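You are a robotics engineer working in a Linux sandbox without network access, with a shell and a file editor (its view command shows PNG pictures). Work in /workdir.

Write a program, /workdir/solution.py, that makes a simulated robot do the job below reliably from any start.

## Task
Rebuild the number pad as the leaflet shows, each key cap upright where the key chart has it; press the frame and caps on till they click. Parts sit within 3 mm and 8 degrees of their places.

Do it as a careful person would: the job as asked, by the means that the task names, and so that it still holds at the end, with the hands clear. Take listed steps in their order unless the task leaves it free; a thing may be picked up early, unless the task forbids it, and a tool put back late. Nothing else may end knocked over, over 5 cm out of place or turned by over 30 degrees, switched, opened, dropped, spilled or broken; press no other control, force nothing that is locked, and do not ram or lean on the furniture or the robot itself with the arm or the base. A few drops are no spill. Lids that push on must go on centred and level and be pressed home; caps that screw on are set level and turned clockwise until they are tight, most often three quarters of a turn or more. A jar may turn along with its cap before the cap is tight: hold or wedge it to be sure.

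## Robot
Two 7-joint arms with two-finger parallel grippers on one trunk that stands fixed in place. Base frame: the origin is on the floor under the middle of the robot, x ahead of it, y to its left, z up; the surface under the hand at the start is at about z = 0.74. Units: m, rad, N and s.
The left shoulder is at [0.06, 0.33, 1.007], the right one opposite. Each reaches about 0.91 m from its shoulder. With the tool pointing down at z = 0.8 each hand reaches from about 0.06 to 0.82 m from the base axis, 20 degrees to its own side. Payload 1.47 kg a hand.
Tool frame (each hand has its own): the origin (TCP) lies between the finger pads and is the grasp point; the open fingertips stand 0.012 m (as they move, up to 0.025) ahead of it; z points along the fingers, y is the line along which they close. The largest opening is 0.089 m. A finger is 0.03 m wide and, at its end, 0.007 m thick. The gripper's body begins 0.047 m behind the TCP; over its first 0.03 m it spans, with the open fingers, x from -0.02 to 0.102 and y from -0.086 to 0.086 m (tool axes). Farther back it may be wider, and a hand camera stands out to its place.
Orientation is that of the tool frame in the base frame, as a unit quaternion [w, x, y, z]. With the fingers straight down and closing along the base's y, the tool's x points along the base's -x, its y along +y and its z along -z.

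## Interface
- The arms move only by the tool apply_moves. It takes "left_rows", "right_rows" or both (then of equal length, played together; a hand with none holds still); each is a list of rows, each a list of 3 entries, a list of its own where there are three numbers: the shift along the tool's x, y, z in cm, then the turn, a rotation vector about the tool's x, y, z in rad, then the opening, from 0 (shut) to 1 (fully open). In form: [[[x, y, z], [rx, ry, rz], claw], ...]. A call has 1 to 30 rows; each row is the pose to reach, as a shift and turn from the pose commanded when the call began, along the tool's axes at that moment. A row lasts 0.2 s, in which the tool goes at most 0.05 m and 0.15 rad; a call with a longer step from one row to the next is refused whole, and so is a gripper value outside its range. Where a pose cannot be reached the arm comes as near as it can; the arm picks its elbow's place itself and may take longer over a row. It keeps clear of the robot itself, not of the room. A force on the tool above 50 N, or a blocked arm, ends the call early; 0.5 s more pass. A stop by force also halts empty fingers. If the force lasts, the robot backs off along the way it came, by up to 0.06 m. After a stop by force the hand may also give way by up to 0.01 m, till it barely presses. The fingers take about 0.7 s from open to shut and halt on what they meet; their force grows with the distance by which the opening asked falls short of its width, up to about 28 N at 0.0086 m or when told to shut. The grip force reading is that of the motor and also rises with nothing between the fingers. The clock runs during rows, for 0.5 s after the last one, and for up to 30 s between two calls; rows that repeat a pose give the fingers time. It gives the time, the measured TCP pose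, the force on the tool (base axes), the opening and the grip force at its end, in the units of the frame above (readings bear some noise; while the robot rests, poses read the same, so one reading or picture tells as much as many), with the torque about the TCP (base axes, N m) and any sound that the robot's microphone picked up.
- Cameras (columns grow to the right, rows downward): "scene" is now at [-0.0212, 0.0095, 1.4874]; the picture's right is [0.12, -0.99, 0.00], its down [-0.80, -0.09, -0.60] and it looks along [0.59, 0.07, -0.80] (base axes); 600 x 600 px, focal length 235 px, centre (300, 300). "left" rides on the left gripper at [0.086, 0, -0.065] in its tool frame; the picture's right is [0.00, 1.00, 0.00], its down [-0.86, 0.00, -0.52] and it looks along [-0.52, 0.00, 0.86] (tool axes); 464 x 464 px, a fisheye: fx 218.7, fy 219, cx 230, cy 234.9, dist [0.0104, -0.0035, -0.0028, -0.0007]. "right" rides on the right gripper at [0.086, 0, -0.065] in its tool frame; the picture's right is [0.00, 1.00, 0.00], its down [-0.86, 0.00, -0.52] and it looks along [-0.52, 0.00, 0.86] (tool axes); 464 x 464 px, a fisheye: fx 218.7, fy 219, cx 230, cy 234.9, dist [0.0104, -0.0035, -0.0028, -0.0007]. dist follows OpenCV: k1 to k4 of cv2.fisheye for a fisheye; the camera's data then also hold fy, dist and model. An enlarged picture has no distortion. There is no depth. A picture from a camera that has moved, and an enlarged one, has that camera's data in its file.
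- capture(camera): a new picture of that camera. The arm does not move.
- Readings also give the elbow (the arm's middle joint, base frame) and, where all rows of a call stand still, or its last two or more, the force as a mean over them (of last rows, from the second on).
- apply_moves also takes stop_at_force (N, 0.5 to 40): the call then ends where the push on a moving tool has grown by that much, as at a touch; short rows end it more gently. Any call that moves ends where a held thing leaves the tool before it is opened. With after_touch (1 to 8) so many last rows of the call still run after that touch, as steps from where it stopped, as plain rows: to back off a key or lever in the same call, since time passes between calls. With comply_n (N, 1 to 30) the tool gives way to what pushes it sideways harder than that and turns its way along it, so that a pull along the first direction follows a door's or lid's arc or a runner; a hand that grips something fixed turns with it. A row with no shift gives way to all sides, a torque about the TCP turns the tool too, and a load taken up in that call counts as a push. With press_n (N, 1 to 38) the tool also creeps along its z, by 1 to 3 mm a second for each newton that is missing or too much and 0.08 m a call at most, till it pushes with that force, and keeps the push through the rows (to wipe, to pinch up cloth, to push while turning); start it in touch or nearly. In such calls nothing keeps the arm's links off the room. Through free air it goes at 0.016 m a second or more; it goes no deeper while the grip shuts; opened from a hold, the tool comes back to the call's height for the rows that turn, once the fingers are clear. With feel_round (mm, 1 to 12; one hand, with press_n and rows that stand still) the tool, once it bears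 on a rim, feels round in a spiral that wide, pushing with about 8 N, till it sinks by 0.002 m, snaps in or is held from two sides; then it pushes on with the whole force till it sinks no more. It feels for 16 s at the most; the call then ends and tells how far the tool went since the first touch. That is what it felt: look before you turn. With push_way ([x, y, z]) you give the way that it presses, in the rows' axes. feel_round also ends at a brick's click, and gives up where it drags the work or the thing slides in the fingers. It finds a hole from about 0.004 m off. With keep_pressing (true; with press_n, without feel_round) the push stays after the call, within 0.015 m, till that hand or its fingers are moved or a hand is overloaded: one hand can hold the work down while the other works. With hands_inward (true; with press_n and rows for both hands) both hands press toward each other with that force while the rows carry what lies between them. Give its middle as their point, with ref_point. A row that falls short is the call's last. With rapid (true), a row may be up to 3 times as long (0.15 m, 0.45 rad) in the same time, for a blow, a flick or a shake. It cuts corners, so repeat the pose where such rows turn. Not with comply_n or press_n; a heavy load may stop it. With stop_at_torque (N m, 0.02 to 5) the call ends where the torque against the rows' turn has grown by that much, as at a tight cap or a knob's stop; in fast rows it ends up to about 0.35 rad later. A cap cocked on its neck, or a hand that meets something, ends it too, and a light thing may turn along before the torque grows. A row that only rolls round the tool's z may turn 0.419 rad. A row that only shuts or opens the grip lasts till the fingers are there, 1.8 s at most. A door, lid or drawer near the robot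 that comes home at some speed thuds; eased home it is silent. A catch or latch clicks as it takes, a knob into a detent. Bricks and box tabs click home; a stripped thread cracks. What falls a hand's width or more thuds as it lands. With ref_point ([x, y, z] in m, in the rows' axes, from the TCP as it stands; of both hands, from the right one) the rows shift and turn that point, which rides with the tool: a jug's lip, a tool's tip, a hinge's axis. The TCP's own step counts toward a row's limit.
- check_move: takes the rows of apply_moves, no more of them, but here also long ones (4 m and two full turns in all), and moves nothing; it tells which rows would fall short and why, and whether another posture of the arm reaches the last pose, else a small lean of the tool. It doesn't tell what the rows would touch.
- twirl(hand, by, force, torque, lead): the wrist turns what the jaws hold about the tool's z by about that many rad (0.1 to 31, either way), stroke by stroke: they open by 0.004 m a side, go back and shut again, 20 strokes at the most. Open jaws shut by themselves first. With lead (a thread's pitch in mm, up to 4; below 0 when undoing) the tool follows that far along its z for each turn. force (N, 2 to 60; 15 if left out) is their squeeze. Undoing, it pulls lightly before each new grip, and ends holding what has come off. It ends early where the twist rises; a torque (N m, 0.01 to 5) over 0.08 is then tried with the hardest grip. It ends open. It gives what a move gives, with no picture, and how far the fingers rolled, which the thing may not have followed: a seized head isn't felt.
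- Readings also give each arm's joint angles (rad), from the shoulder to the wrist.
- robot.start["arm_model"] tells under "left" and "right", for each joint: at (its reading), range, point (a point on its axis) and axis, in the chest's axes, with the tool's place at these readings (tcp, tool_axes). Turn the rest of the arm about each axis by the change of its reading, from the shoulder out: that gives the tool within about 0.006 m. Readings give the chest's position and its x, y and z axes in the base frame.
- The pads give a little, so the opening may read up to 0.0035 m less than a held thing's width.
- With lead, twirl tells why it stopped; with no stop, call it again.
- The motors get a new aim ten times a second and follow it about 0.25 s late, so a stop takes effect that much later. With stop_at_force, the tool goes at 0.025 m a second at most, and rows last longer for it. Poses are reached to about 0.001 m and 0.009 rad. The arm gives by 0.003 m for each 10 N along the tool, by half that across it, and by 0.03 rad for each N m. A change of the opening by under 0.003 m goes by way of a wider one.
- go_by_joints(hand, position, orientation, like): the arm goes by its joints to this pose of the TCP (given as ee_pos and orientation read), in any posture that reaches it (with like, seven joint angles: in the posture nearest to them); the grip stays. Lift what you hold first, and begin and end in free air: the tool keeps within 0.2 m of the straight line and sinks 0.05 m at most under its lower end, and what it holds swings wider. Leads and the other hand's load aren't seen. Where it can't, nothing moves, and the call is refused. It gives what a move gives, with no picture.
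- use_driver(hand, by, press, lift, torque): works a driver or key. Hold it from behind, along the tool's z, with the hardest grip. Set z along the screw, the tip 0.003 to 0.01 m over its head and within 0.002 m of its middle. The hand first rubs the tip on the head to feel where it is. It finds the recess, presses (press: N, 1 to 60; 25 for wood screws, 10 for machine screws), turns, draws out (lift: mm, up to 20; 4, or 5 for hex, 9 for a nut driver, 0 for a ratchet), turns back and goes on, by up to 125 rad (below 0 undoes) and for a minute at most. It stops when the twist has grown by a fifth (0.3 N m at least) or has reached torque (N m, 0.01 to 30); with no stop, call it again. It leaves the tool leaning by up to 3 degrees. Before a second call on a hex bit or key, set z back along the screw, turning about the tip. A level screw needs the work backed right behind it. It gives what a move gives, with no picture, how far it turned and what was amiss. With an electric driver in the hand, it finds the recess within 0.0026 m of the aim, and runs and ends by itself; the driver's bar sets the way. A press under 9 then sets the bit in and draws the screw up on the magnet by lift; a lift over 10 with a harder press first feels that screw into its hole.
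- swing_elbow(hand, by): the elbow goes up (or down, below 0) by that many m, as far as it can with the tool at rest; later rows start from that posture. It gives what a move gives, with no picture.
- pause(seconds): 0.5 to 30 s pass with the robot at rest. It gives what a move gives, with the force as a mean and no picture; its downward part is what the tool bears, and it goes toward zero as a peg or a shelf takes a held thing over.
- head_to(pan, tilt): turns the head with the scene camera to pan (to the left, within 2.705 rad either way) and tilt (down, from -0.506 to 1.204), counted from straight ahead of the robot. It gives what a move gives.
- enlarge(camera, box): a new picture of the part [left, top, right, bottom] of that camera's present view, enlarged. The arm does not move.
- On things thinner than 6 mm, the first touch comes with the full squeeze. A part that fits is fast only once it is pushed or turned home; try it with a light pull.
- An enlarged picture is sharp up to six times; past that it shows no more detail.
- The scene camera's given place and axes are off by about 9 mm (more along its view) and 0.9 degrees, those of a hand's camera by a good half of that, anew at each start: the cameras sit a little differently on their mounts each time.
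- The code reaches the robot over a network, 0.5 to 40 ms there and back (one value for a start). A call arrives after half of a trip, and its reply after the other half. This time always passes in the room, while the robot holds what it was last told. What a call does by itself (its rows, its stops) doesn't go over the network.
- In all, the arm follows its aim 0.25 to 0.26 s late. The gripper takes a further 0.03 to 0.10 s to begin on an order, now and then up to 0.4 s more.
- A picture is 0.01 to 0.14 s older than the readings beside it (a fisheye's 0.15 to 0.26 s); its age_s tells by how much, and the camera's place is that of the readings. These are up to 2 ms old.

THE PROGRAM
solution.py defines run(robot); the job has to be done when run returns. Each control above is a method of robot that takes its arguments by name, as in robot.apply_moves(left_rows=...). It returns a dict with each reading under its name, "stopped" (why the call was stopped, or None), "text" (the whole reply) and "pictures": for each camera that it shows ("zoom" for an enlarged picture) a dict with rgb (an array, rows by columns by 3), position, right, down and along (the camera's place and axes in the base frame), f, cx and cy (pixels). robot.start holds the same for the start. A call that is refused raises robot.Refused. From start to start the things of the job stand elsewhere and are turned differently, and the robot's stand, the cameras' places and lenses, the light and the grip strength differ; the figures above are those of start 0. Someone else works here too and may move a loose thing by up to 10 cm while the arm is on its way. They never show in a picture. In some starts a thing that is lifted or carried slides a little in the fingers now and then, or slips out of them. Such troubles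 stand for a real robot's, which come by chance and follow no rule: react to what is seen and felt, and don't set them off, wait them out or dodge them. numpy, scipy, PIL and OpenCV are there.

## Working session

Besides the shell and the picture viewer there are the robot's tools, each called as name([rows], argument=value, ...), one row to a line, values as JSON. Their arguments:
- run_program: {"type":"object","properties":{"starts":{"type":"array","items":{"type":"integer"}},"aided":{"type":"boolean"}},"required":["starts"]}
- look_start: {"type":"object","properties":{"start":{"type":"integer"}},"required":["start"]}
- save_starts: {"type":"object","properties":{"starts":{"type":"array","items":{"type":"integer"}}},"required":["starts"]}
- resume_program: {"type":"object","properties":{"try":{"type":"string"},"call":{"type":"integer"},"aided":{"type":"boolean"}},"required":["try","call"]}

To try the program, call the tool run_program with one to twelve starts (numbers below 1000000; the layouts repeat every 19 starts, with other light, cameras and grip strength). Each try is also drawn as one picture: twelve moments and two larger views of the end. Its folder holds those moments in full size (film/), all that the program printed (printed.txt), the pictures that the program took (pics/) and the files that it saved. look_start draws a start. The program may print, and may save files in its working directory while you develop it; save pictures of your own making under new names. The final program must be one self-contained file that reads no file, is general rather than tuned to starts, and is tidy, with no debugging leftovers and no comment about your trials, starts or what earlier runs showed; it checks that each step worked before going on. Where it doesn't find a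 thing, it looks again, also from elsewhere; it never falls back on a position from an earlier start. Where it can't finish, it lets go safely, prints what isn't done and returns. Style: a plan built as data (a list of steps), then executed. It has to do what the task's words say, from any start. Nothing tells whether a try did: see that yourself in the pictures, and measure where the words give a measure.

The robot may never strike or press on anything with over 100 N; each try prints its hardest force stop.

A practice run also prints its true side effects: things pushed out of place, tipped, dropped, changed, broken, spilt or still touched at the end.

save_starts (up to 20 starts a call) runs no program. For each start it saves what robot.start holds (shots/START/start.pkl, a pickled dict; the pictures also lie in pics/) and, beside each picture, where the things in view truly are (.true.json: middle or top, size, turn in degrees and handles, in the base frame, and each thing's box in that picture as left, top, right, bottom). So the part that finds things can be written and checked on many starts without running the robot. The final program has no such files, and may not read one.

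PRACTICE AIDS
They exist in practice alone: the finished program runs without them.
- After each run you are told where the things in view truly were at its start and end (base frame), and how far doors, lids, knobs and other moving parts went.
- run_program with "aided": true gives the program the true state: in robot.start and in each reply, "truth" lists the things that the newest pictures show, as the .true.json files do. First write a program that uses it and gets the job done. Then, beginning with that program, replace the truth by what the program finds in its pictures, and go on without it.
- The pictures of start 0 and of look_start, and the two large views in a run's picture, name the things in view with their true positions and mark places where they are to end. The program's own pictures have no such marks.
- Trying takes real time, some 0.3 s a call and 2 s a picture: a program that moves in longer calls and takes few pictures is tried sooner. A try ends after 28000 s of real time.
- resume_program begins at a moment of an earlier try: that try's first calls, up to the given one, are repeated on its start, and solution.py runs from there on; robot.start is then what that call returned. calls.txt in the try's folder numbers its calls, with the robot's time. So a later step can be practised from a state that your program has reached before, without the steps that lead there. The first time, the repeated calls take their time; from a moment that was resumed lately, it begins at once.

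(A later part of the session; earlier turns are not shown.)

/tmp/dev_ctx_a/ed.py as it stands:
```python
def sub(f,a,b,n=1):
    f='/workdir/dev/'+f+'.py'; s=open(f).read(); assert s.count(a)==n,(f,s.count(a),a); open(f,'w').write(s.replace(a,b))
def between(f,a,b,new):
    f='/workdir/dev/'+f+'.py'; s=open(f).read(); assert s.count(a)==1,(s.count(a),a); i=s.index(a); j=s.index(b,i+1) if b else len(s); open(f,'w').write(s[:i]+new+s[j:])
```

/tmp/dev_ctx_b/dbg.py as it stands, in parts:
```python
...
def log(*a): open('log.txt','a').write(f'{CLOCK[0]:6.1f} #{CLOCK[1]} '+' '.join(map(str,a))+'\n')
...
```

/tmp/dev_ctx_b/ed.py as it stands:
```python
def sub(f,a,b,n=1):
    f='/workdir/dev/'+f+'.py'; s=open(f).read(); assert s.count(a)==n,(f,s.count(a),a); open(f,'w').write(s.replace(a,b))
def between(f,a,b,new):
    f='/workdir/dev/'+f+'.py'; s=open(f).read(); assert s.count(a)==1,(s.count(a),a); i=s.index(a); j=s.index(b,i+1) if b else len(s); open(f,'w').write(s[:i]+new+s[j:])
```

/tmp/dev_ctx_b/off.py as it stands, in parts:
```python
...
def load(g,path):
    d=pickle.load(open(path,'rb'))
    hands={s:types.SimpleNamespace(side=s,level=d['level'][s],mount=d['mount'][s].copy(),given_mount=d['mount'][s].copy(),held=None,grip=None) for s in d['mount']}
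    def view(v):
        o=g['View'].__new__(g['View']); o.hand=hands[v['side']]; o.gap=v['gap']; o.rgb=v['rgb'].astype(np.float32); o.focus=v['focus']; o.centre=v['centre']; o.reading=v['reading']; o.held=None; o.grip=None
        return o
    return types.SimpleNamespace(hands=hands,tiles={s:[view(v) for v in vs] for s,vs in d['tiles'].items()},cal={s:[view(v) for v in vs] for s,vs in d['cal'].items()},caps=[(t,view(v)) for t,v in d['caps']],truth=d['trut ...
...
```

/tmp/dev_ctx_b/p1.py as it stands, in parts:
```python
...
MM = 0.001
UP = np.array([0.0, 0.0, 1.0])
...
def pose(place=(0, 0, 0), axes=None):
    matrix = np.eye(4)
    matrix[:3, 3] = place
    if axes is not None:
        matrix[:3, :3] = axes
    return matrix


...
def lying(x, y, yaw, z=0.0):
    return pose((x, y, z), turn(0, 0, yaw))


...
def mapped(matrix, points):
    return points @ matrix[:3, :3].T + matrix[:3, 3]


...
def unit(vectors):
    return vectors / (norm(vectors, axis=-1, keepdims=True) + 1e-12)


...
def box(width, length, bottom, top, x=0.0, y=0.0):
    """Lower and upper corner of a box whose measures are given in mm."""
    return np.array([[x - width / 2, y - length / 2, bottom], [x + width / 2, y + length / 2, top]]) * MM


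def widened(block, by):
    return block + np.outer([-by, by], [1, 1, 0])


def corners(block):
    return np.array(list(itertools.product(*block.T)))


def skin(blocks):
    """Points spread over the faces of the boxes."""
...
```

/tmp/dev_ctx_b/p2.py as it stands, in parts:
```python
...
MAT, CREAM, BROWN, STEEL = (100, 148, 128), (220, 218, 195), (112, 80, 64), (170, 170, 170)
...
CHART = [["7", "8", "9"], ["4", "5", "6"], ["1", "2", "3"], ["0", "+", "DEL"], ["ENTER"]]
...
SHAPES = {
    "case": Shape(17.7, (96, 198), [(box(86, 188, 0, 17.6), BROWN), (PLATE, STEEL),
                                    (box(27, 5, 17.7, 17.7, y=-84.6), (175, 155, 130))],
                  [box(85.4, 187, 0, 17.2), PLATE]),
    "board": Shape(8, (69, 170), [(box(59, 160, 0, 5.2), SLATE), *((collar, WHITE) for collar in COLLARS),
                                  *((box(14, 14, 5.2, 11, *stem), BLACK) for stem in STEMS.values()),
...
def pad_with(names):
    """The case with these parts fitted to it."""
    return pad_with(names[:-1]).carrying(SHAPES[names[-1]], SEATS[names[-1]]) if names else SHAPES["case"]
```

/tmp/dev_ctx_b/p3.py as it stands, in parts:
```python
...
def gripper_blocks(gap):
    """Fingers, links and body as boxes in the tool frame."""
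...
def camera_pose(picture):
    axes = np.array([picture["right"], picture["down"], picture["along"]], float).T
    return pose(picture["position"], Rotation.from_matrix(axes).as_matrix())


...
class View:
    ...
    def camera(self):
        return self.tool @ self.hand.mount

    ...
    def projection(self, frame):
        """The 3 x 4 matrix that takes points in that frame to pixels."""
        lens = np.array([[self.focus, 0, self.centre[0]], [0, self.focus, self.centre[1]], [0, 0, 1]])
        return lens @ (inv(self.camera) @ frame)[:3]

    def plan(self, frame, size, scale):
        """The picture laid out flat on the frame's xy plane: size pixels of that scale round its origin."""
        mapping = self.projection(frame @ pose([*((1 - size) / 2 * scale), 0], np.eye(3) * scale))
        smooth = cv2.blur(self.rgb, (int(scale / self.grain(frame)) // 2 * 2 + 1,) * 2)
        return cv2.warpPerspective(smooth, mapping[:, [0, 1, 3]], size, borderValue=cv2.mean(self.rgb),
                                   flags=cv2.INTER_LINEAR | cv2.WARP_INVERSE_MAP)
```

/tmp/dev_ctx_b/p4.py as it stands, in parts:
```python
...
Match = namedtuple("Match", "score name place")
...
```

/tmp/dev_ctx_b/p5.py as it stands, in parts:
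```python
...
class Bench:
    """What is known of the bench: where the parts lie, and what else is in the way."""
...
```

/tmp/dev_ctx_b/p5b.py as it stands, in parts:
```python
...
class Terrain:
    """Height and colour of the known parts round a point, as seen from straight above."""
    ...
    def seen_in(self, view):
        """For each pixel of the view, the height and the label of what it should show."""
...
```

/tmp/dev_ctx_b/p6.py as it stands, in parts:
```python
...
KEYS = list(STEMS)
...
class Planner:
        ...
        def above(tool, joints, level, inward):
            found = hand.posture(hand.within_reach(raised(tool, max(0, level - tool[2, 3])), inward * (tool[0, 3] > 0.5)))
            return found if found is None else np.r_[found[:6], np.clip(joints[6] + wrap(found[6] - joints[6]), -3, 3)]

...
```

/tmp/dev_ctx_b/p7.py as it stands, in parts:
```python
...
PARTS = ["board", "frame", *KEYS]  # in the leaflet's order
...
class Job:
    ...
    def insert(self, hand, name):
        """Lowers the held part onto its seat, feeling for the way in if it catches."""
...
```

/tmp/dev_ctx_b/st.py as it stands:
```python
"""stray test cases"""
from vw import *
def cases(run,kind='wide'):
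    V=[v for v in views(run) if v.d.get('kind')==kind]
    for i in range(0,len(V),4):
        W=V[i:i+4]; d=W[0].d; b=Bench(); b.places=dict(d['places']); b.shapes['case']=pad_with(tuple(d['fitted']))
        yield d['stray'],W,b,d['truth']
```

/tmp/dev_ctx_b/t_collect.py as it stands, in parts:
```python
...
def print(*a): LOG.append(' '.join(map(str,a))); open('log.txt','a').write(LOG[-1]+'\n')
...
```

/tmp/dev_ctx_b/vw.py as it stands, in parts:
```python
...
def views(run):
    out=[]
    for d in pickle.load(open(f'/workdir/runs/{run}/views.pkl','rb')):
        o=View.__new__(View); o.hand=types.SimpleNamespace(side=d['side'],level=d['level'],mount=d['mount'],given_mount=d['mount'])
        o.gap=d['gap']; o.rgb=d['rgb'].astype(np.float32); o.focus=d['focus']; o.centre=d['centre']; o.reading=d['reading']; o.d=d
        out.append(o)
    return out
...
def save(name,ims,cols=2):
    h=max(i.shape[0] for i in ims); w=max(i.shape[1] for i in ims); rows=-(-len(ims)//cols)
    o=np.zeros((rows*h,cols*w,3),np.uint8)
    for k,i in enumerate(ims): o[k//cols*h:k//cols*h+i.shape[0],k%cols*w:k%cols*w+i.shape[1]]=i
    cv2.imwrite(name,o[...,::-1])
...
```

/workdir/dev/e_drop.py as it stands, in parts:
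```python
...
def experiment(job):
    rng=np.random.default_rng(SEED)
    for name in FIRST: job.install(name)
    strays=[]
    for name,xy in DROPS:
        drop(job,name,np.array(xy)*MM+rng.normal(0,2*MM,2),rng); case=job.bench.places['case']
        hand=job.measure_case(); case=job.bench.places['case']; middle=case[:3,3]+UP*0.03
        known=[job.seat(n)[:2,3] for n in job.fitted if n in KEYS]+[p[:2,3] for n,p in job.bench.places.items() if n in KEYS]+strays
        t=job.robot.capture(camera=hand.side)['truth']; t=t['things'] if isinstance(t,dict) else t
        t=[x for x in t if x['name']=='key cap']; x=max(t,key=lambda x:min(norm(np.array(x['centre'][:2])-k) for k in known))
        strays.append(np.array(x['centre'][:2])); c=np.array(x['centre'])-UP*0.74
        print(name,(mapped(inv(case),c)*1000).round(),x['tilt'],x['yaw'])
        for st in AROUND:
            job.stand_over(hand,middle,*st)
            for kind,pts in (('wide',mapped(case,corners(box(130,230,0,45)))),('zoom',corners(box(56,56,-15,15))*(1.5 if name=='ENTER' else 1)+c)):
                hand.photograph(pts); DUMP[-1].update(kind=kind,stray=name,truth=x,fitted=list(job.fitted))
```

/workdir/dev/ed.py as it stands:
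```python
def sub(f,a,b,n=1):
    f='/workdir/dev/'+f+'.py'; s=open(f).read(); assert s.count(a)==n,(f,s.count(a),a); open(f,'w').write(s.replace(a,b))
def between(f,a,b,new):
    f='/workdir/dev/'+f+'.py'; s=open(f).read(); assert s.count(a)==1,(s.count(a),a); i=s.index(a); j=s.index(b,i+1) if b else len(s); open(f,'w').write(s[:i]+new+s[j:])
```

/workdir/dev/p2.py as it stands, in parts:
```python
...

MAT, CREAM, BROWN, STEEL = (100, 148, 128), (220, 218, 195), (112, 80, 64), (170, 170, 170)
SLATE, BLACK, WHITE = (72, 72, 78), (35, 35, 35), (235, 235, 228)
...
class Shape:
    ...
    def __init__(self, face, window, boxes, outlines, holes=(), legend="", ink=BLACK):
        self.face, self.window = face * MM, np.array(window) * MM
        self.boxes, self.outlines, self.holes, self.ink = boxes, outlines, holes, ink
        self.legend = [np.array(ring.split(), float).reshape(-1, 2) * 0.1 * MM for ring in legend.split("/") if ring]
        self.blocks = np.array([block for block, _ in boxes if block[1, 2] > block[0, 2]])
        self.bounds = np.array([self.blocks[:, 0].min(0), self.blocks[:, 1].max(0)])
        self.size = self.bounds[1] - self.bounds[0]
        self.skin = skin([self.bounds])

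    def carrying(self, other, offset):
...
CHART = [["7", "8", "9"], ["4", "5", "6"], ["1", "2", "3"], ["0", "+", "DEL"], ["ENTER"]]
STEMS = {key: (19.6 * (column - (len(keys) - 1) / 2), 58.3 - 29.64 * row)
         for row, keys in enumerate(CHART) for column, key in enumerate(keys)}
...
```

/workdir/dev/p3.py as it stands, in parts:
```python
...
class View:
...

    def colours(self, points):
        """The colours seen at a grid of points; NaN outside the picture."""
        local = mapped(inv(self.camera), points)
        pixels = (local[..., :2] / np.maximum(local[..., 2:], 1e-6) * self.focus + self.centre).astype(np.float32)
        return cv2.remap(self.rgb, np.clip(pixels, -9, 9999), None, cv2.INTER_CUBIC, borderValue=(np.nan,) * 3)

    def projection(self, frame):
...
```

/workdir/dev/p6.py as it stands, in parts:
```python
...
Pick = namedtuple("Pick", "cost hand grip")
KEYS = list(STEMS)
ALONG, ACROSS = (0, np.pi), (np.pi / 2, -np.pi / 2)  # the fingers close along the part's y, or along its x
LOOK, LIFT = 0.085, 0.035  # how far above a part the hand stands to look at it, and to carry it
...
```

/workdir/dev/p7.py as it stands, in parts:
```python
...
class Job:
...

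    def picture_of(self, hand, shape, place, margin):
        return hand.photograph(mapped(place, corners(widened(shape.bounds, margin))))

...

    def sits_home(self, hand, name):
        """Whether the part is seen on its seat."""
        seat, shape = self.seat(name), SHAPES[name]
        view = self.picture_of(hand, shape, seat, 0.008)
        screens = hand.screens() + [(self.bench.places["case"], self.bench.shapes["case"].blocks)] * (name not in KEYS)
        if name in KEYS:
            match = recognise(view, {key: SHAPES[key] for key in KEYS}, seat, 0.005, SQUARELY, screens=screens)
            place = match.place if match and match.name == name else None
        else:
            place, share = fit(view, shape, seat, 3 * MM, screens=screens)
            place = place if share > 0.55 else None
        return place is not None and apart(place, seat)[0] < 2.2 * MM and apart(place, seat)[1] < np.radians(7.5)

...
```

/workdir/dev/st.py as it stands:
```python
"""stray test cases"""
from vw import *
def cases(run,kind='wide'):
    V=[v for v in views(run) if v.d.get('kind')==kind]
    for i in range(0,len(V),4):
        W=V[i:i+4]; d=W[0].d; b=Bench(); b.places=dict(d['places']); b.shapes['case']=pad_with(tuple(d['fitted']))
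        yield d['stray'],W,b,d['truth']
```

View /tmp/o.png

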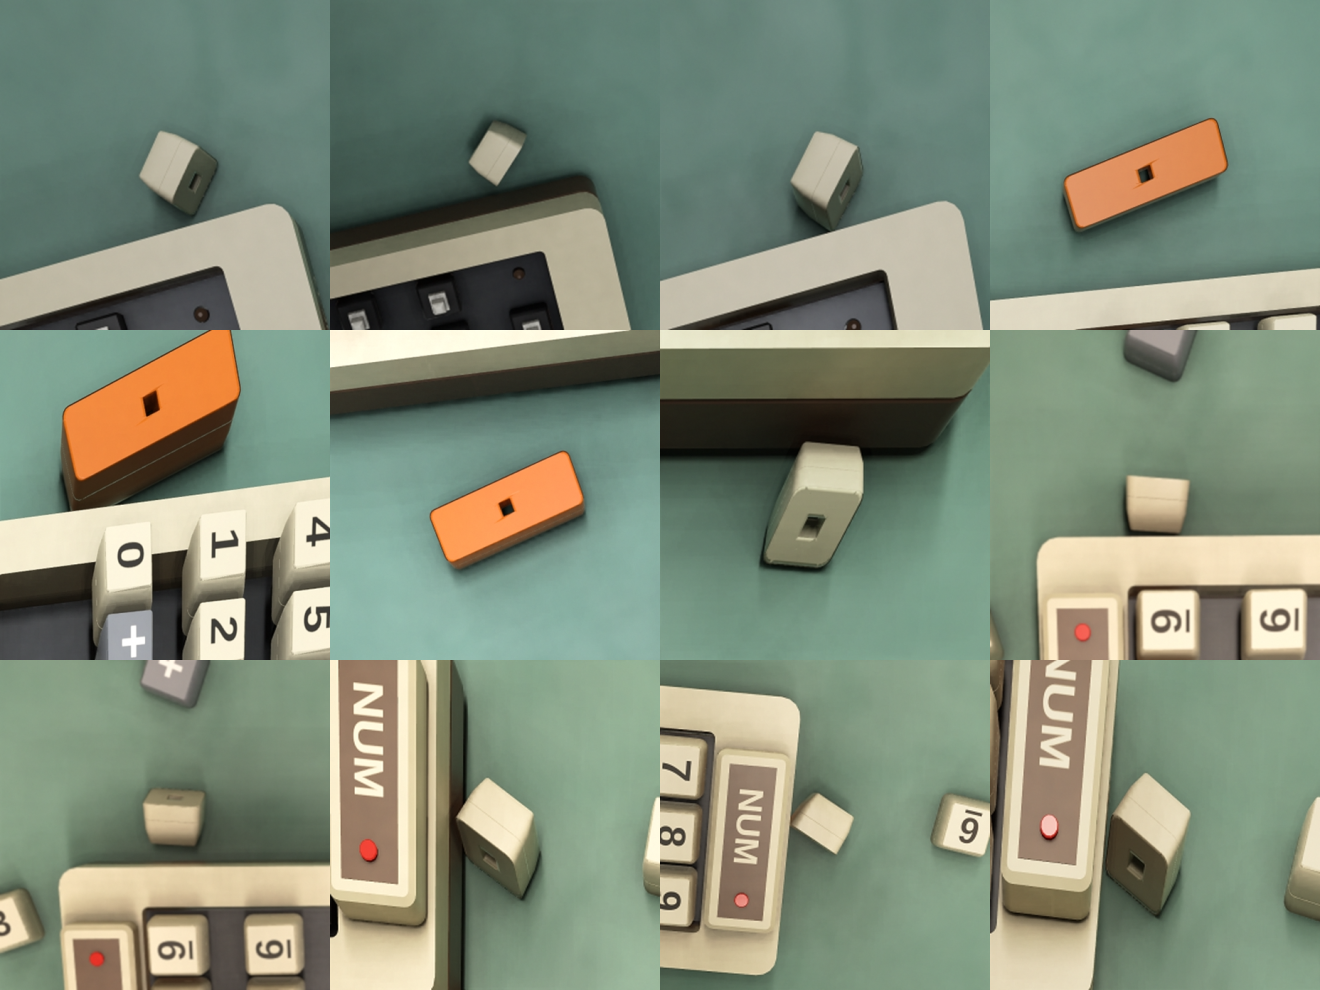

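```bash
cd /workdir && tail -32 runs/026_start57/calls.txt | cut -c1-260 | head -14; grep -E "^#(459|458|461|462|463) " runs/026_start57/trace.txt | sed 's/right_[a-z_ ]*: [^|]*|//g' | cut -c1-420; python3 - <<'E'
import pickle,numpy as np
s=pickle.load(open('/workdir/shots/0/start.pkl','rb')); print(np.array(s['arm_model']['left']['range']).round(2).tolist(), np.array(s['arm_model']['right']['range']).round(2).tolist())
import cv2
ims=[cv2.imread(f'/workdir/shots/{i}/pics/000_scene.png')[120:560] for i in (7,1)]
cv2.imwrite('/tmp/o.png',np.hstack(ims))
E
```

```text
445 547.9 s pause
446 549.0 s apply_moves
447 549.8 s go_by_joints
448 550.8 s pause
449 550.8 s enlarge
450 555.0 s go_by_joints
451 556.0 s pause
452 556.0 s enlarge
453 557.3 s apply_moves
454 558.4 s apply_moves
455 559.1 s apply_moves
456 561.6 s apply_moves
457 563.1 s apply_moves
458 564.1 s pause
#458 pause {'seconds': 0.5} -> time: 564.1 | left_ee_pos: [0.7356, 0.16, 0.7722] | left_orientation: [0.018, 0.929, -0.038, 0.367] | left_wrist_force: [-0.4, 0.0, 0.3] | left_mean force: [0.07, 0.0, 0.17] | left_torque: [-0.02, 0.0, -0.01] | left_finger_gap: 0.0175 | left_gripper_force: 28.2 | left_joint angles: [0.278, 0.829, -0.161, 1.56, -1.829, -0.033, 1.977] |        right_joint angles: [-0.709, -0.85, 0.403, 1.
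#459 apply_moves {'left_rows': (4, [-0.06, -0.04, -4.75], [0.001, -0.001, 0.001], 0.0)} -> time: 565.6 | left_ee_pos: [0.703, 0.1645, 0.8069] | left_orientation: [0.014, 0.93, -0.039, 0.366] | left_wrist_force: [-0.2, 0.5, -0.5] | left_torque: [0.06, 0.03, -0.02] | left_finger_gap: 0.0175 | left_gripper_force: 27.4 | left_joint angles: [0.293, 0.665, -0.161, 1.733, -1.873, -0.014, 2.0] |        left joints allow a tu
#461 pause {'seconds': 0.5} -> time: 566.7 | left_ee_pos: [0.703, 0.1646, 0.8067] | left_orientation: [0.014, 0.93, -0.039, 0.366] | left_wrist_force: [0.1, 0.3, -0.1] | left_mean force: [-0.06, 0.18, -0.09] | left_torque: [-0.03, 0.0, -0.01] | left_finger_gap: 0.0175 | left_gripper_force: 27.6 | left_joint angles: [0.293, 0.665, -0.161, 1.731, -1.874, -0.014, 2.0] |        right_joint angles: [-0.709, -0.85, 0.403, 
#462 apply_moves {'left_rows': (4, [0.0, -0.0, -4.66], [-0.0, -0.0, 0.0], 0.0)} -> time: 568.0 | left_ee_pos: [0.6703, 0.1665, 0.8401] | left_orientation: [0.013, 0.93, -0.04, 0.366] | left_wrist_force: [0.6, -0.6, -0.3] | left_torque: [-0.01, 0.02, -0.01] | left_finger_gap: 0.0175 | left_gripper_force: 28.5 | left_joint angles: [0.358, 0.511, -0.22, 1.888, -1.848, -0.021, 1.979] |        left joints allow a turn abo
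#463 go_by_joints {'hand': 'left', 'position': [0.6703066618336541, 0.16658482967205104, 0.860791444331305]} -> time: 569.1 | left_ee_pos: [0.67, 0.1672, 0.8602] | left_orientation: [0.013, 0.93, -0.039, 0.366] | left_wrist_force: [-0.4, -0.5, 0.1] | left_torque: [-0.04, -0.04, -0.03] | left_finger_gap: 0.0175 | left_gripper_force: 27.6 | left_joint angles: [0.445, 0.469, -0.328, 1.943, -1.606, -0.059, 1.752] |      
[[-3.05, 3.05], [-2.02, 2.06], [-3.05, 3.05], [-0.05, 3.16], [-3.05, 3.05], [-1.66, 3.11], [-3.05, 3.05]] [[-3.05, 3.05], [-2.02, 2.06], [-3.05, 3.05], [-0.05, 3.16], [-3.05, 3.05], [-1.66, 3.11], [-3.05, 3.05]]
```

View /tmp/o.png

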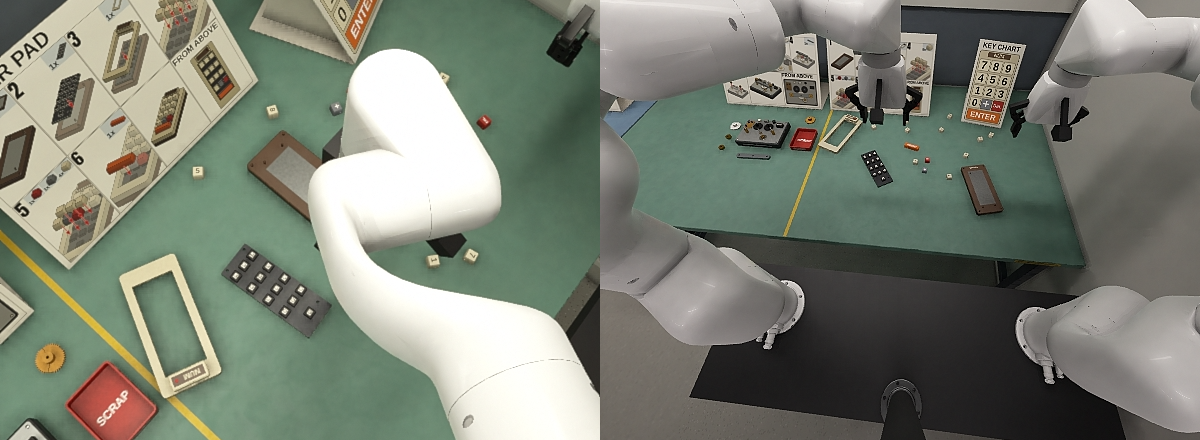

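```bash
cd /workdir && cat > /tmp/a.py <<'E'
import sys; sys.path.insert(0,'/workdir/dev')
from vw import *
ims=[]
for run in ('026_start64','026_start58','026_start66'):
    V=[v for v in views(run) if v.d['who'][-1:]==['survey']][-7:]
    for v in (V[0],V[1],V[3],V[4]):
        im=v.plan(lying(0.55,0,0),np.array([330,400]),0.003).astype(np.uint8)
        for x in (0.2,0.31): cv2.line(im,(int(165+(x-0.55)/0.003),0),(int(165+(x-0.55)/0.003),400),(255,0,0),1)
        ims.append(im[::-1])
save('/tmp/o.png',ims[:8],4)
for i in range(19):
    s=pickle.load(open(f'/workdir/shots/{i}/start.pkl','rb')); p=s['pictures']['scene']; C=camera_pose(p)
    g=np.stack(np.meshgrid(np.arange(0.05,0.5,0.005),np.arange(-0.4,0.4,0.02),[0.74]),-1)[:,:,0]; l=mapped(inv(C),g); px=(l[...,:2]/l[...,2:]*p['f']+[p['cx'],p['cy']]).astype(np.float32)
    c=cv2.remap(p['rgb'],px,None,cv2.INTER_LINEAR).astype(float); m=(c[...,1]>c[...,0]*1.15+3)
    xs=[0.05+0.005*np.argmax(r) for r in m if r.any()]; print(i,np.round(np.percentile(xs,[10,50]),2) if xs else None,end='; ')
E
python3 /tmp/a.py
```

```text
0 [0.2 0.2]; 1 [0.26 0.26]; 2 [0.2 0.2]; 3 [0.29 0.29]; 4 [0.22 0.36]; 5 [0.18 0.21]; 6 [0.24 0.24]; 7 [0.21 0.26]; 8 [0.21 0.22]; 9 [0.18 0.19]; 10 [0.23 0.24]; 11 [0.2  0.27]; 12 [0.3 0.3]; 13 [0.19 0.2 ]; 14 [0.2 0.2]; 15 [0.18 0.18]; 16 [0.19 0.19]; 17 [0.3 0.3]; 18 [0.17 0.18]; 
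```

View /tmp/o.png

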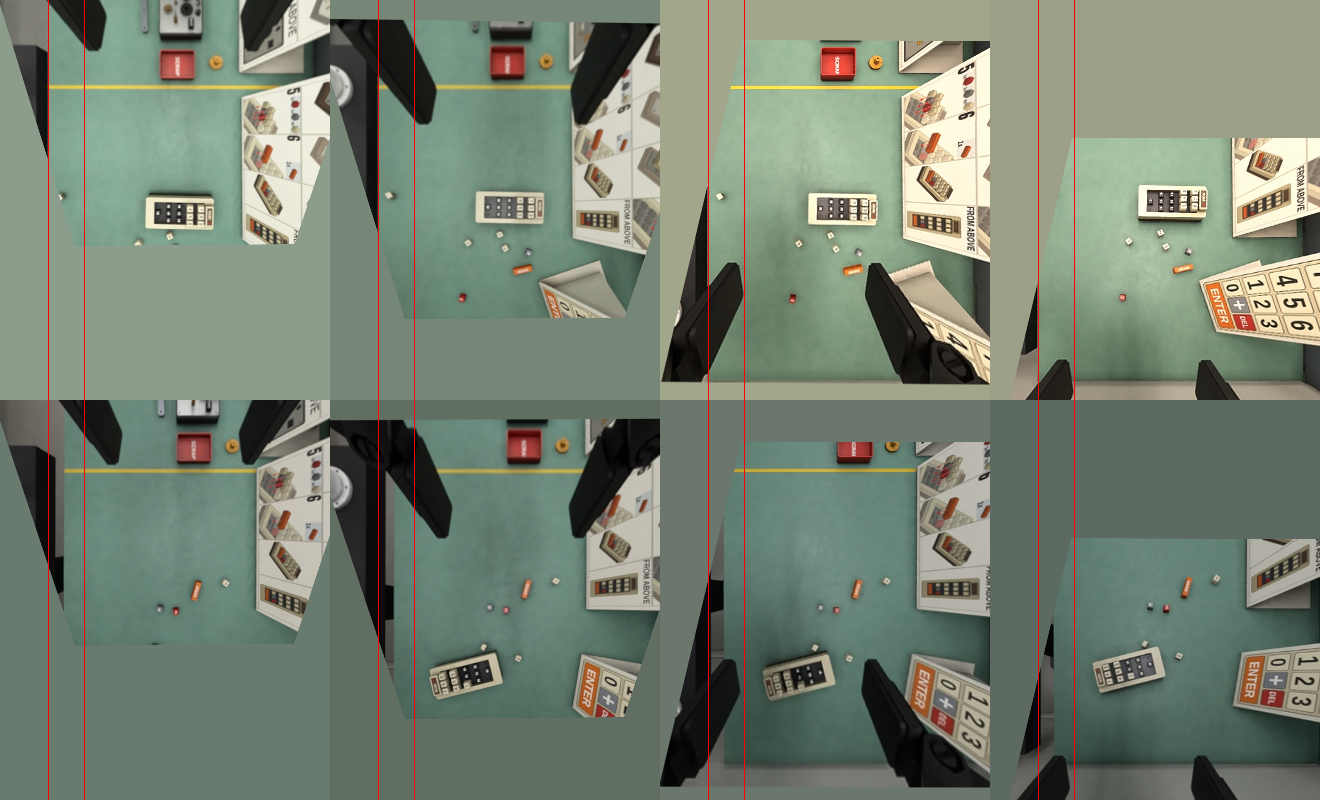

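```bash
cd /workdir && cat > /tmp/a.py <<'E'
import sys; sys.path.insert(0,'/workdir/dev')
from vw import *
for run in ('026_start59','026_start61','026_start63','026_start67','026_start68','026_start60'):
    V=views(run); print(run)
    for v,fitted in (([v for v in V if 'measure_case' in v.d['who']][-1],PARTS),([v for v in V if v.d['who'][-1:]==['picture_of'] and 'sits_home' in v.d['who']][0],PARTS[:1])):
        b=Bench(); b.places={'case':v.d['places']['case']}; b.shapes['case']=pad_with(tuple(fitted)); T=Terrain(b,b.places['case'][:3,3]); h,l=T.seen_in(v)
        out=[]
        for i,c in enumerate(T.colours):
            m=ndimage.binary_erosion((l==i)&(h<1),iterations=1)
            if m.sum()>30:
                px=v.rgb[m]; br=px.sum(1); hi=np.median(px[(br>=np.percentile(br,45))&(br<=np.percentile(br,65))],0); lo=np.median(px[br<=np.percentile(br,15)],0)
                out.append(f"{c[0]}:{hi.astype(int).tolist()}/{lo.astype(int).tolist()}".replace(' ',''))
        print('  ',' '.join(out))
E
python3 /tmp/a.py
```

```text
026_start59
   100:[128,163,145]/[101,131,116] 72:[77,76,77]/[30,28,29] 120:[125,127,129]/[17,17,16] 140:[128,105,89]/[120,99,80] 190:[143,56,49]/[28,17,16] 220:[232,223,192]/[89,83,68] 230:[210,115,60]/[13,9,7]
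   100:[122,155,138]/[90,118,105] 35:[58,57,57]/[18,18,17] 72:[84,85,87]/[48,49,49] 112:[119,98,84]/[79,66,53] 175:[129,117,98]/[93,78,63] 220:[221,218,207]/[95,93,84] 235:[200,198,189]/[81,79,74]
026_start61
   100:[100,136,127]/[77,107,99] 72:[68,73,77]/[23,25,26] 120:[87,92,98]/[13,14,16] 140:[113,101,94]/[105,91,82] 190:[103,38,36]/[18,12,12] 220:[184,184,165]/[75,75,66] 230:[151,80,39]/[14,9,7]
   100:[87,118,111]/[62,84,77] 35:[42,45,48]/[14,15,17] 72:[68,72,77]/[28,31,33] 112:[89,80,73]/[52,44,38] 175:[102,99,89]/[59,51,43] 220:[164,169,167]/[82,85,82] 235:[137,141,140]/[82,85,85]
026_start63
   100:[122,155,136]/[102,131,114] 72:[93,92,90]/[49,48,47] 120:[123,122,123]/[29,28,27] 140:[134,112,96]/[129,105,88] 190:[160,67,60]/[38,15,12] 220:[212,203,174]/[96,89,73] 230:[190,102,50]/[26,13,5]
   100:[110,138,121]/[85,108,93] 35:[59,58,55]/[23,22,21] 72:[92,91,91]/[47,46,46] 112:[112,95,82]/[77,65,52] 175:[129,117,98]/[84,69,54] 220:[195,191,178]/[108,106,94] 235:[163,159,150]/[102,100,92]
026_start67
   100:[133,172,165]/[92,121,115] 72:[62,64,70]/[38,40,44] 120:[162,167,182]/[56,58,63] 140:[170,156,152]/[153,137,130] 190:[216,103,102]/[98,48,49] 220:[234,230,214]/[98,95,86] 230:[222,130,72]/[76,45,30]
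   100:[127,165,158]/[94,127,120] 35:[68,70,75]/[22,23,25] 72:[92,96,105]/[54,57,63] 112:[130,116,110]/[88,74,65] 175:[165,157,145]/[91,78,70] 220:[228,229,229]/[127,128,128] 235:[209,210,211]/[133,134,136]
026_start68
   100:[121,155,144]/[95,125,115] 72:[99,100,104]/[48,48,50] 120:[177,180,189]/[55,52,53] 140:[89,71,60]/[68,52,40] 190:[206,131,131]/[60,22,21] 220:[210,207,192]/[53,50,42] 230:[218,149,107]/[130,68,31]
   100:[113,144,135]/[85,111,103] 35:[49,49,51]/[5,5,6] 72:[104,105,112]/[42,42,45] 112:[119,104,96]/[69,57,48] 175:[187,180,169]/[115,102,93] 220:[186,187,184]/[46,46,43] 235:[159,158,156]/[54,53,52]
026_start60
   100:[102,123,103]/[82,100,82] 72:[80,75,70]/[42,38,35] 120:[103,97,92]/[23,21,19] 140:[113,91,74]/[107,84,65] 190:[134,50,42]/[34,13,10] 220:[185,169,139]/[66,57,43] 230:[144,69,27]/[14,9,5]
   100:[97,116,97]/[75,91,75] 35:[59,55,50]/[11,9,7] 72:[87,82,78]/[37,34,32] 112:[103,82,66]/[62,47,34] 175:[100,85,69]/[54,40,26] 220:[176,165,149]/[81,73,60] 235:[155,146,133]/[68,61,53]
```

```bash
cd /workdir/dev && cat > p5b.py <<'E'


# ------------------------------------------------------------------------------------ fallen parts

GRID = 0.5 * MM
TINTS = np.array([[1 / 3, 1 / 3, 1 / 3], [-1, 1, 0], [0, 1, -1]])  # brightness and two hues, from log colours
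QUARTER_TURNS = Rotation.create_group("O").as_matrix()


class Terrain:
    """Height and colour of the parts round a point, as seen from straight above."""

    def __init__(self, bench, middle, besides):
        size = 1000
        self.corner = middle[:2] - size * GRID / 2
        self.heights, self.labels = np.zeros((size, size), np.float32), np.zeros((size, size), np.uint8)
        pieces = [(mapped(place, corners(block)), colour) for name, place in bench.places.items() if name != besides
                  for block, colour in bench.shapes[name].boxes]
        self.colours = [MAT, *sorted({colour for _, colour in pieces})]
        for points, colour in sorted(pieces, key=lambda piece: piece[0][:, 2].max()):
            outline = cv2.convexHull(np.round((points[:, :2] - self.corner) / GRID * 16).astype(np.int32))
            cv2.fillConvexPoly(self.heights, outline, points[:, 2].max(), shift=4)
            cv2.fillConvexPoly(self.labels, outline, self.colours.index(colour), shift=4)
        self.cores, self.hulls = ndimage.minimum_filter(self.heights, 5), ndimage.maximum_filter(self.heights, 5)

    def lift(self, points, layer):
        """How much higher each set of points has to be to rest on the layer."""
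        cells = np.clip((points[..., :2] - self.corner) / GRID + 0.5, 0, len(layer) - 1).astype(int)
        return (layer[cells[..., 1], cells[..., 0]] - points[..., 2]).max(-1)

    def seen_in(self, view):
        """For each pixel of the view: the height and the label of what it should show, and whether that is flat."""
        layers = np.dstack([self.labels, self.hulls - self.cores < MM]).astype(np.uint8)
        heights, shown = np.zeros(view.rgb.shape[:2]), np.zeros((*view.rgb.shape[:2], 2), np.uint8)
        for level in np.arange(MM, self.heights.max() + MM / 2, MM):
            mapping = view.projection(pose((*self.corner, level), np.eye(3) * GRID))[:, [0, 1, 3]]
            cut = cv2.warpPerspective(layers * (self.heights > level - MM / 2)[..., None], mapping, heights.shape[::-1],
                                      flags=cv2.INTER_NEAREST)
            hit = cut[..., 0] > 0
            heights[hit], shown[hit] = level, cut[hit]
        for block in gripper_blocks(view.gap)[3:]:
            outline = cv2.convexHull(view.pixels(mapped(view.tool, corners(widened(block, 2 * MM)))).astype(np.int32))
            cv2.fillConvexPoly(heights, outline, np.inf)
        return heights, shown[..., 0], shown[..., 1] > 0


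def tints(colours):
    return np.log(np.maximum(colours, 0) + 20.0) @ TINTS.T


def resemblance(seen, colour, darkest=0.2):
    """From 0 to 1: how well the tints pass for that colour, in light, shade or glare."""
    shades = np.vstack([np.outer(np.geomspace(darkest, 1.15, 9), colour), np.add.outer([30, 60], np.multiply(colour, 0.8))])
    misses = [(((seen - tint) / [0.12, *[0.04 + 0.15 * norm(tint[1:])] * 2]) ** 2).sum(-1) for tint in tints(shades)]
    return np.exp(-np.min(misses, axis=0) / 2)


def evidence(view, terrain, colour):
    """For each pixel: the height of what it should show, and from -1 to 1 whether it shows this colour instead."""
    heights, labels, flat = terrain.seen_in(view)
    seen = tints(cv2.GaussianBlur(view.rgb, (0, 0), 0.7))
    known = np.isfinite(heights) & np.array([other in (MAT, CREAM) for other in terrain.colours])[labels]
    seen -= np.median((seen - tints(np.array(terrain.colours))[labels])[known & (flat | (labels == 0))], axis=0)
    usual = np.zeros(heights.shape)
    for label, other in enumerate(terrain.colours):
        where = ndimage.maximum_filter(labels == label, 3)
        usual[where] = np.maximum(usual[where], resemblance(seen[where], other))
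        if other == colour:
            where = flat & (labels == label)
            usual[where] = resemblance(seen[where], other, 0.75)
    odds = np.clip(np.log((resemblance(seen, colour) + 0.03) / (usual + 0.05)) / 2, -1, 1)
    odds[[0, -1]] = odds[:, [0, -1]] = 0
    return heights, odds


@lru_cache
def facets(name):
    """Points strewn over a part, counted from its middle; their outward normals; and the area of them all."""
    shape, random = SHAPES[name], np.random.default_rng(0)
    solids = [corners(block) for block, colour in shape.boxes if colour == shape.colour]
    hulls = [spatial.ConvexHull(points - shape.middle) for points in ([np.vstack(solids)] if shape.legend else solids)]
    triangles = np.vstack([hull.points[hull.simplices] for hull in hulls])
    areas = norm(np.cross(triangles[:, 1] - triangles[:, 0], triangles[:, 2] - triangles[:, 0]), axis=1) / 2
    chosen = random.choice(len(areas), 4000, p=areas / areas.sum())
    points = (random.dirichlet([1, 1, 1], 4000)[..., None] * triangles[chosen]).sum(1)
    return points, np.vstack([hull.equations[:, :3] for hull in hulls])[chosen], areas.sum()


def locate(views, terrain, name, region, random):
    """The pose in which the part, resting on the terrain within the region, best explains the views.

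    Many poses are tried and varied at random. The score is the share of the part's picture that speaks for it.
    """
    shape, (points, normals, _) = SHAPES[name], facets(name)
    maps = [evidence(view, terrain, shape.colour) for view in views]

    def rested(middles, axes, count):
        spread, facing = (vectors[:count] @ axes.transpose(0, 2, 1) for vectors in (points, normals))
        middles[:, 2] += terrain.lift(spread + middles[:, None], terrain.cores)
        spread += middles[:, None]
        scores = 0
        for view, (heights, odds) in zip(views, maps):
            columns, rows = np.clip(view.pixels(spread) + 0.5, 0, np.subtract(odds.shape[::-1], 1)).astype(int).T
            shown = np.maximum(facing @ unit(view.camera[:3, 3] - middles)[..., None], 0)[..., 0].T
            scores += (shown * odds[rows, columns] * (spread[..., 2].T > heights[rows, columns])).mean(0)
        return scores * 4 / len(views)

    count, flips = 5000, QUARTER_TURNS if name in KEYS else np.eye(3)[None]
    middles = mapped(region[0], random.uniform(*region[1], (count, 3)))
    axes = Rotation.from_rotvec(random.normal(0, 9 if name in KEYS else [0.1, 0.1, 1e-9], (count, 3))).as_matrix()
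    axes = Rotation.from_rotvec(np.outer(random.uniform(0, 2 * np.pi, count), UP)).as_matrix() @ axes
    scores = rested(middles, axes, 100)
    for keep, step in zip(np.geomspace(200, 6, 36).astype(int), np.geomspace(4 * MM, 0.4 * MM, 36)):
        best = np.argsort(-scores)[:keep]
        middles, axes = (np.repeat(values[best], 12, axis=0) for values in (middles, axes))
        varied = (np.arange(12 * keep) % 12 > 0)[:, None] * random.uniform(0.2, 1.2, (12 * keep, 1)) * step
        middles += varied * random.normal(size=middles.shape)
        axes = Rotation.from_rotvec(varied * random.normal(size=middles.shape) * 2 / shape.size.max()).as_matrix() @ axes
        axes[11::12] = axes[11::12] @ random.choice(flips, keep)
        scores = rested(middles, axes, 24000 // keep)
        best = scores.reshape(keep, 12).argmax(1) + 12 * np.arange(keep)
        middles, axes, scores = middles[best], axes[best], scores[best]
    best = scores.argmax()
    return Match(scores[best], name, pose(middles[best], axes[best]) @ pose(-shape.middle))
E
python3 - <<'E'
from ed import *
sub('p2','''        self.skin = skin([self.bounds])
''','''        self.middle, self.colour = self.bounds.mean(0), boxes[0][1]
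        self.skin = skin([self.bounds])
''')
sub('p2','(100, 148, 128)','(114, 153, 139)')
sub('p2','''STEMS = {key''','''KEYS = [key for keys in CHART for key in keys]
STEMS = {key''')
sub('p6','KEYS = list(STEMS)\n','')
sub('p3','''    def colours(self, points):
        """The colours seen at a grid of points; NaN outside the picture."""
        local = mapped(inv(self.camera), points)
        pixels = (local[..., :2] / np.maximum(local[..., 2:], 1e-6) * self.focus + self.centre).astype(np.float32)
        return cv2.remap(self.rgb, np.clip(pixels, -9, 9999), None, cv2.INTER_CUBIC, borderValue=(np.nan,) * 3)
''','''    def pixels(self, points):
        local = mapped(inv(self.camera), points)
        return np.clip(local[..., :2] / np.maximum(local[..., 2:], 1e-6) * self.focus + self.centre, -9999, 9999)

    def colours(self, points):
        """The colours seen at a grid of points; NaN outside the picture."""
        pixels = self.pixels(points).astype(np.float32)
        return cv2.remap(self.rgb, pixels, None, cv2.INTER_CUBIC, borderValue=(np.nan,) * 3)
''')
E
cat > /tmp/a.py <<'E'
import sys,time; sys.path.insert(0,'/workdir/dev')
from st import *
ims=[]
def hull(v,name,P,im,col):
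    s=SHAPES[name]; k=im.shape[0]/v.rgb.shape[0]
    b=mapped(P,corners(s.blocks[0])); t=mapped(P,corners(s.blocks[-1])[1::2])
    for pts in (np.vstack([b,t]),t): cv2.polylines(im,[cv2.convexHull((v.pixels(pts)*k*16).astype(np.int32))],True,col,1,cv2.LINE_AA,4)
rng=np.random.default_rng(0)
for name,W,b,t in cases('025_start51'):
    case=b.places['case']; c=mapped(inv(case),np.array(t['centre'])-UP*0.74)
    T=Terrain(b,case[:3,3],name); region=(case,box(50,50,0,0,c[0]*1000,c[1]*1000))
    for k in range(2):
        t0=time.time(); m=locate(W,T,name,region,rng); P=m.place
        print(name,'%.2f'%m.score,(mapped(inv(case)@P,SHAPES[name].middle)-c)*1000,'tilt %.0f vs %.0f'%(np.degrees(np.arccos(P[2,2])),t['tilt']),'%.1fs'%(time.time()-t0))
    for v in W[::2]:
        h,o=evidence(v,T,SHAPES[name].colour); o=o*np.isfinite(h)
        im=np.stack([np.clip(o,0,1)*255,np.clip(h/0.045,0,1)*60,np.clip(-o,0,1)*160],-1).astype(np.uint8)
        raw=cv2.resize(v.rgb.astype(np.uint8),None,fx=3,fy=3); hull(v,name,P,raw,(0,0,255)); im=cv2.resize(im,None,fx=3,fy=3)
        x,y=(v.pixels(mapped(P,SHAPES[name].middle))*3).astype(int); x,y=np.clip([x,y],200,raw.shape[0]-200)
        ims+=[cv2.resize(i[y-200:y+200,x-200:x+200],(260,260),interpolation=cv2.INTER_AREA) for i in (raw,im)]
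save('/tmp/o.png',ims,4)
E
python3 /tmp/a.py
```

```text
+ 0.09 [-24.62 -31.71  -7.27] tilt 0 vs 66 3.8s
+ 0.09 [-26.19 -30.6   -7.27] tilt 0 vs 66 3.7s
3 0.33 [-0.64 -1.36  0.54] tilt 90 vs 92 3.8s
3 0.33 [-0.46 -1.15  0.65] tilt 88 vs 92 3.8s
DEL 0.66 [-0.16 -0.01 -0.84] tilt 53 vs 49 3.9s
DEL 0.65 [-0.05  0.04 -0.47] tilt 49 vs 49 4.1s
0 0.50 [ 0.35 -0.17  1.36] tilt 9 vs 0 3.8s
0 0.50 [ 0.47 -0.1   1.27] tilt 9 vs 0 3.7s
ENTER 0.80 [-0.29  0.58  0.75] tilt 18 vs 19 3.9s
ENTER 0.80 [-0.24  0.44  0.67] tilt 19 vs 19 4.8s
```

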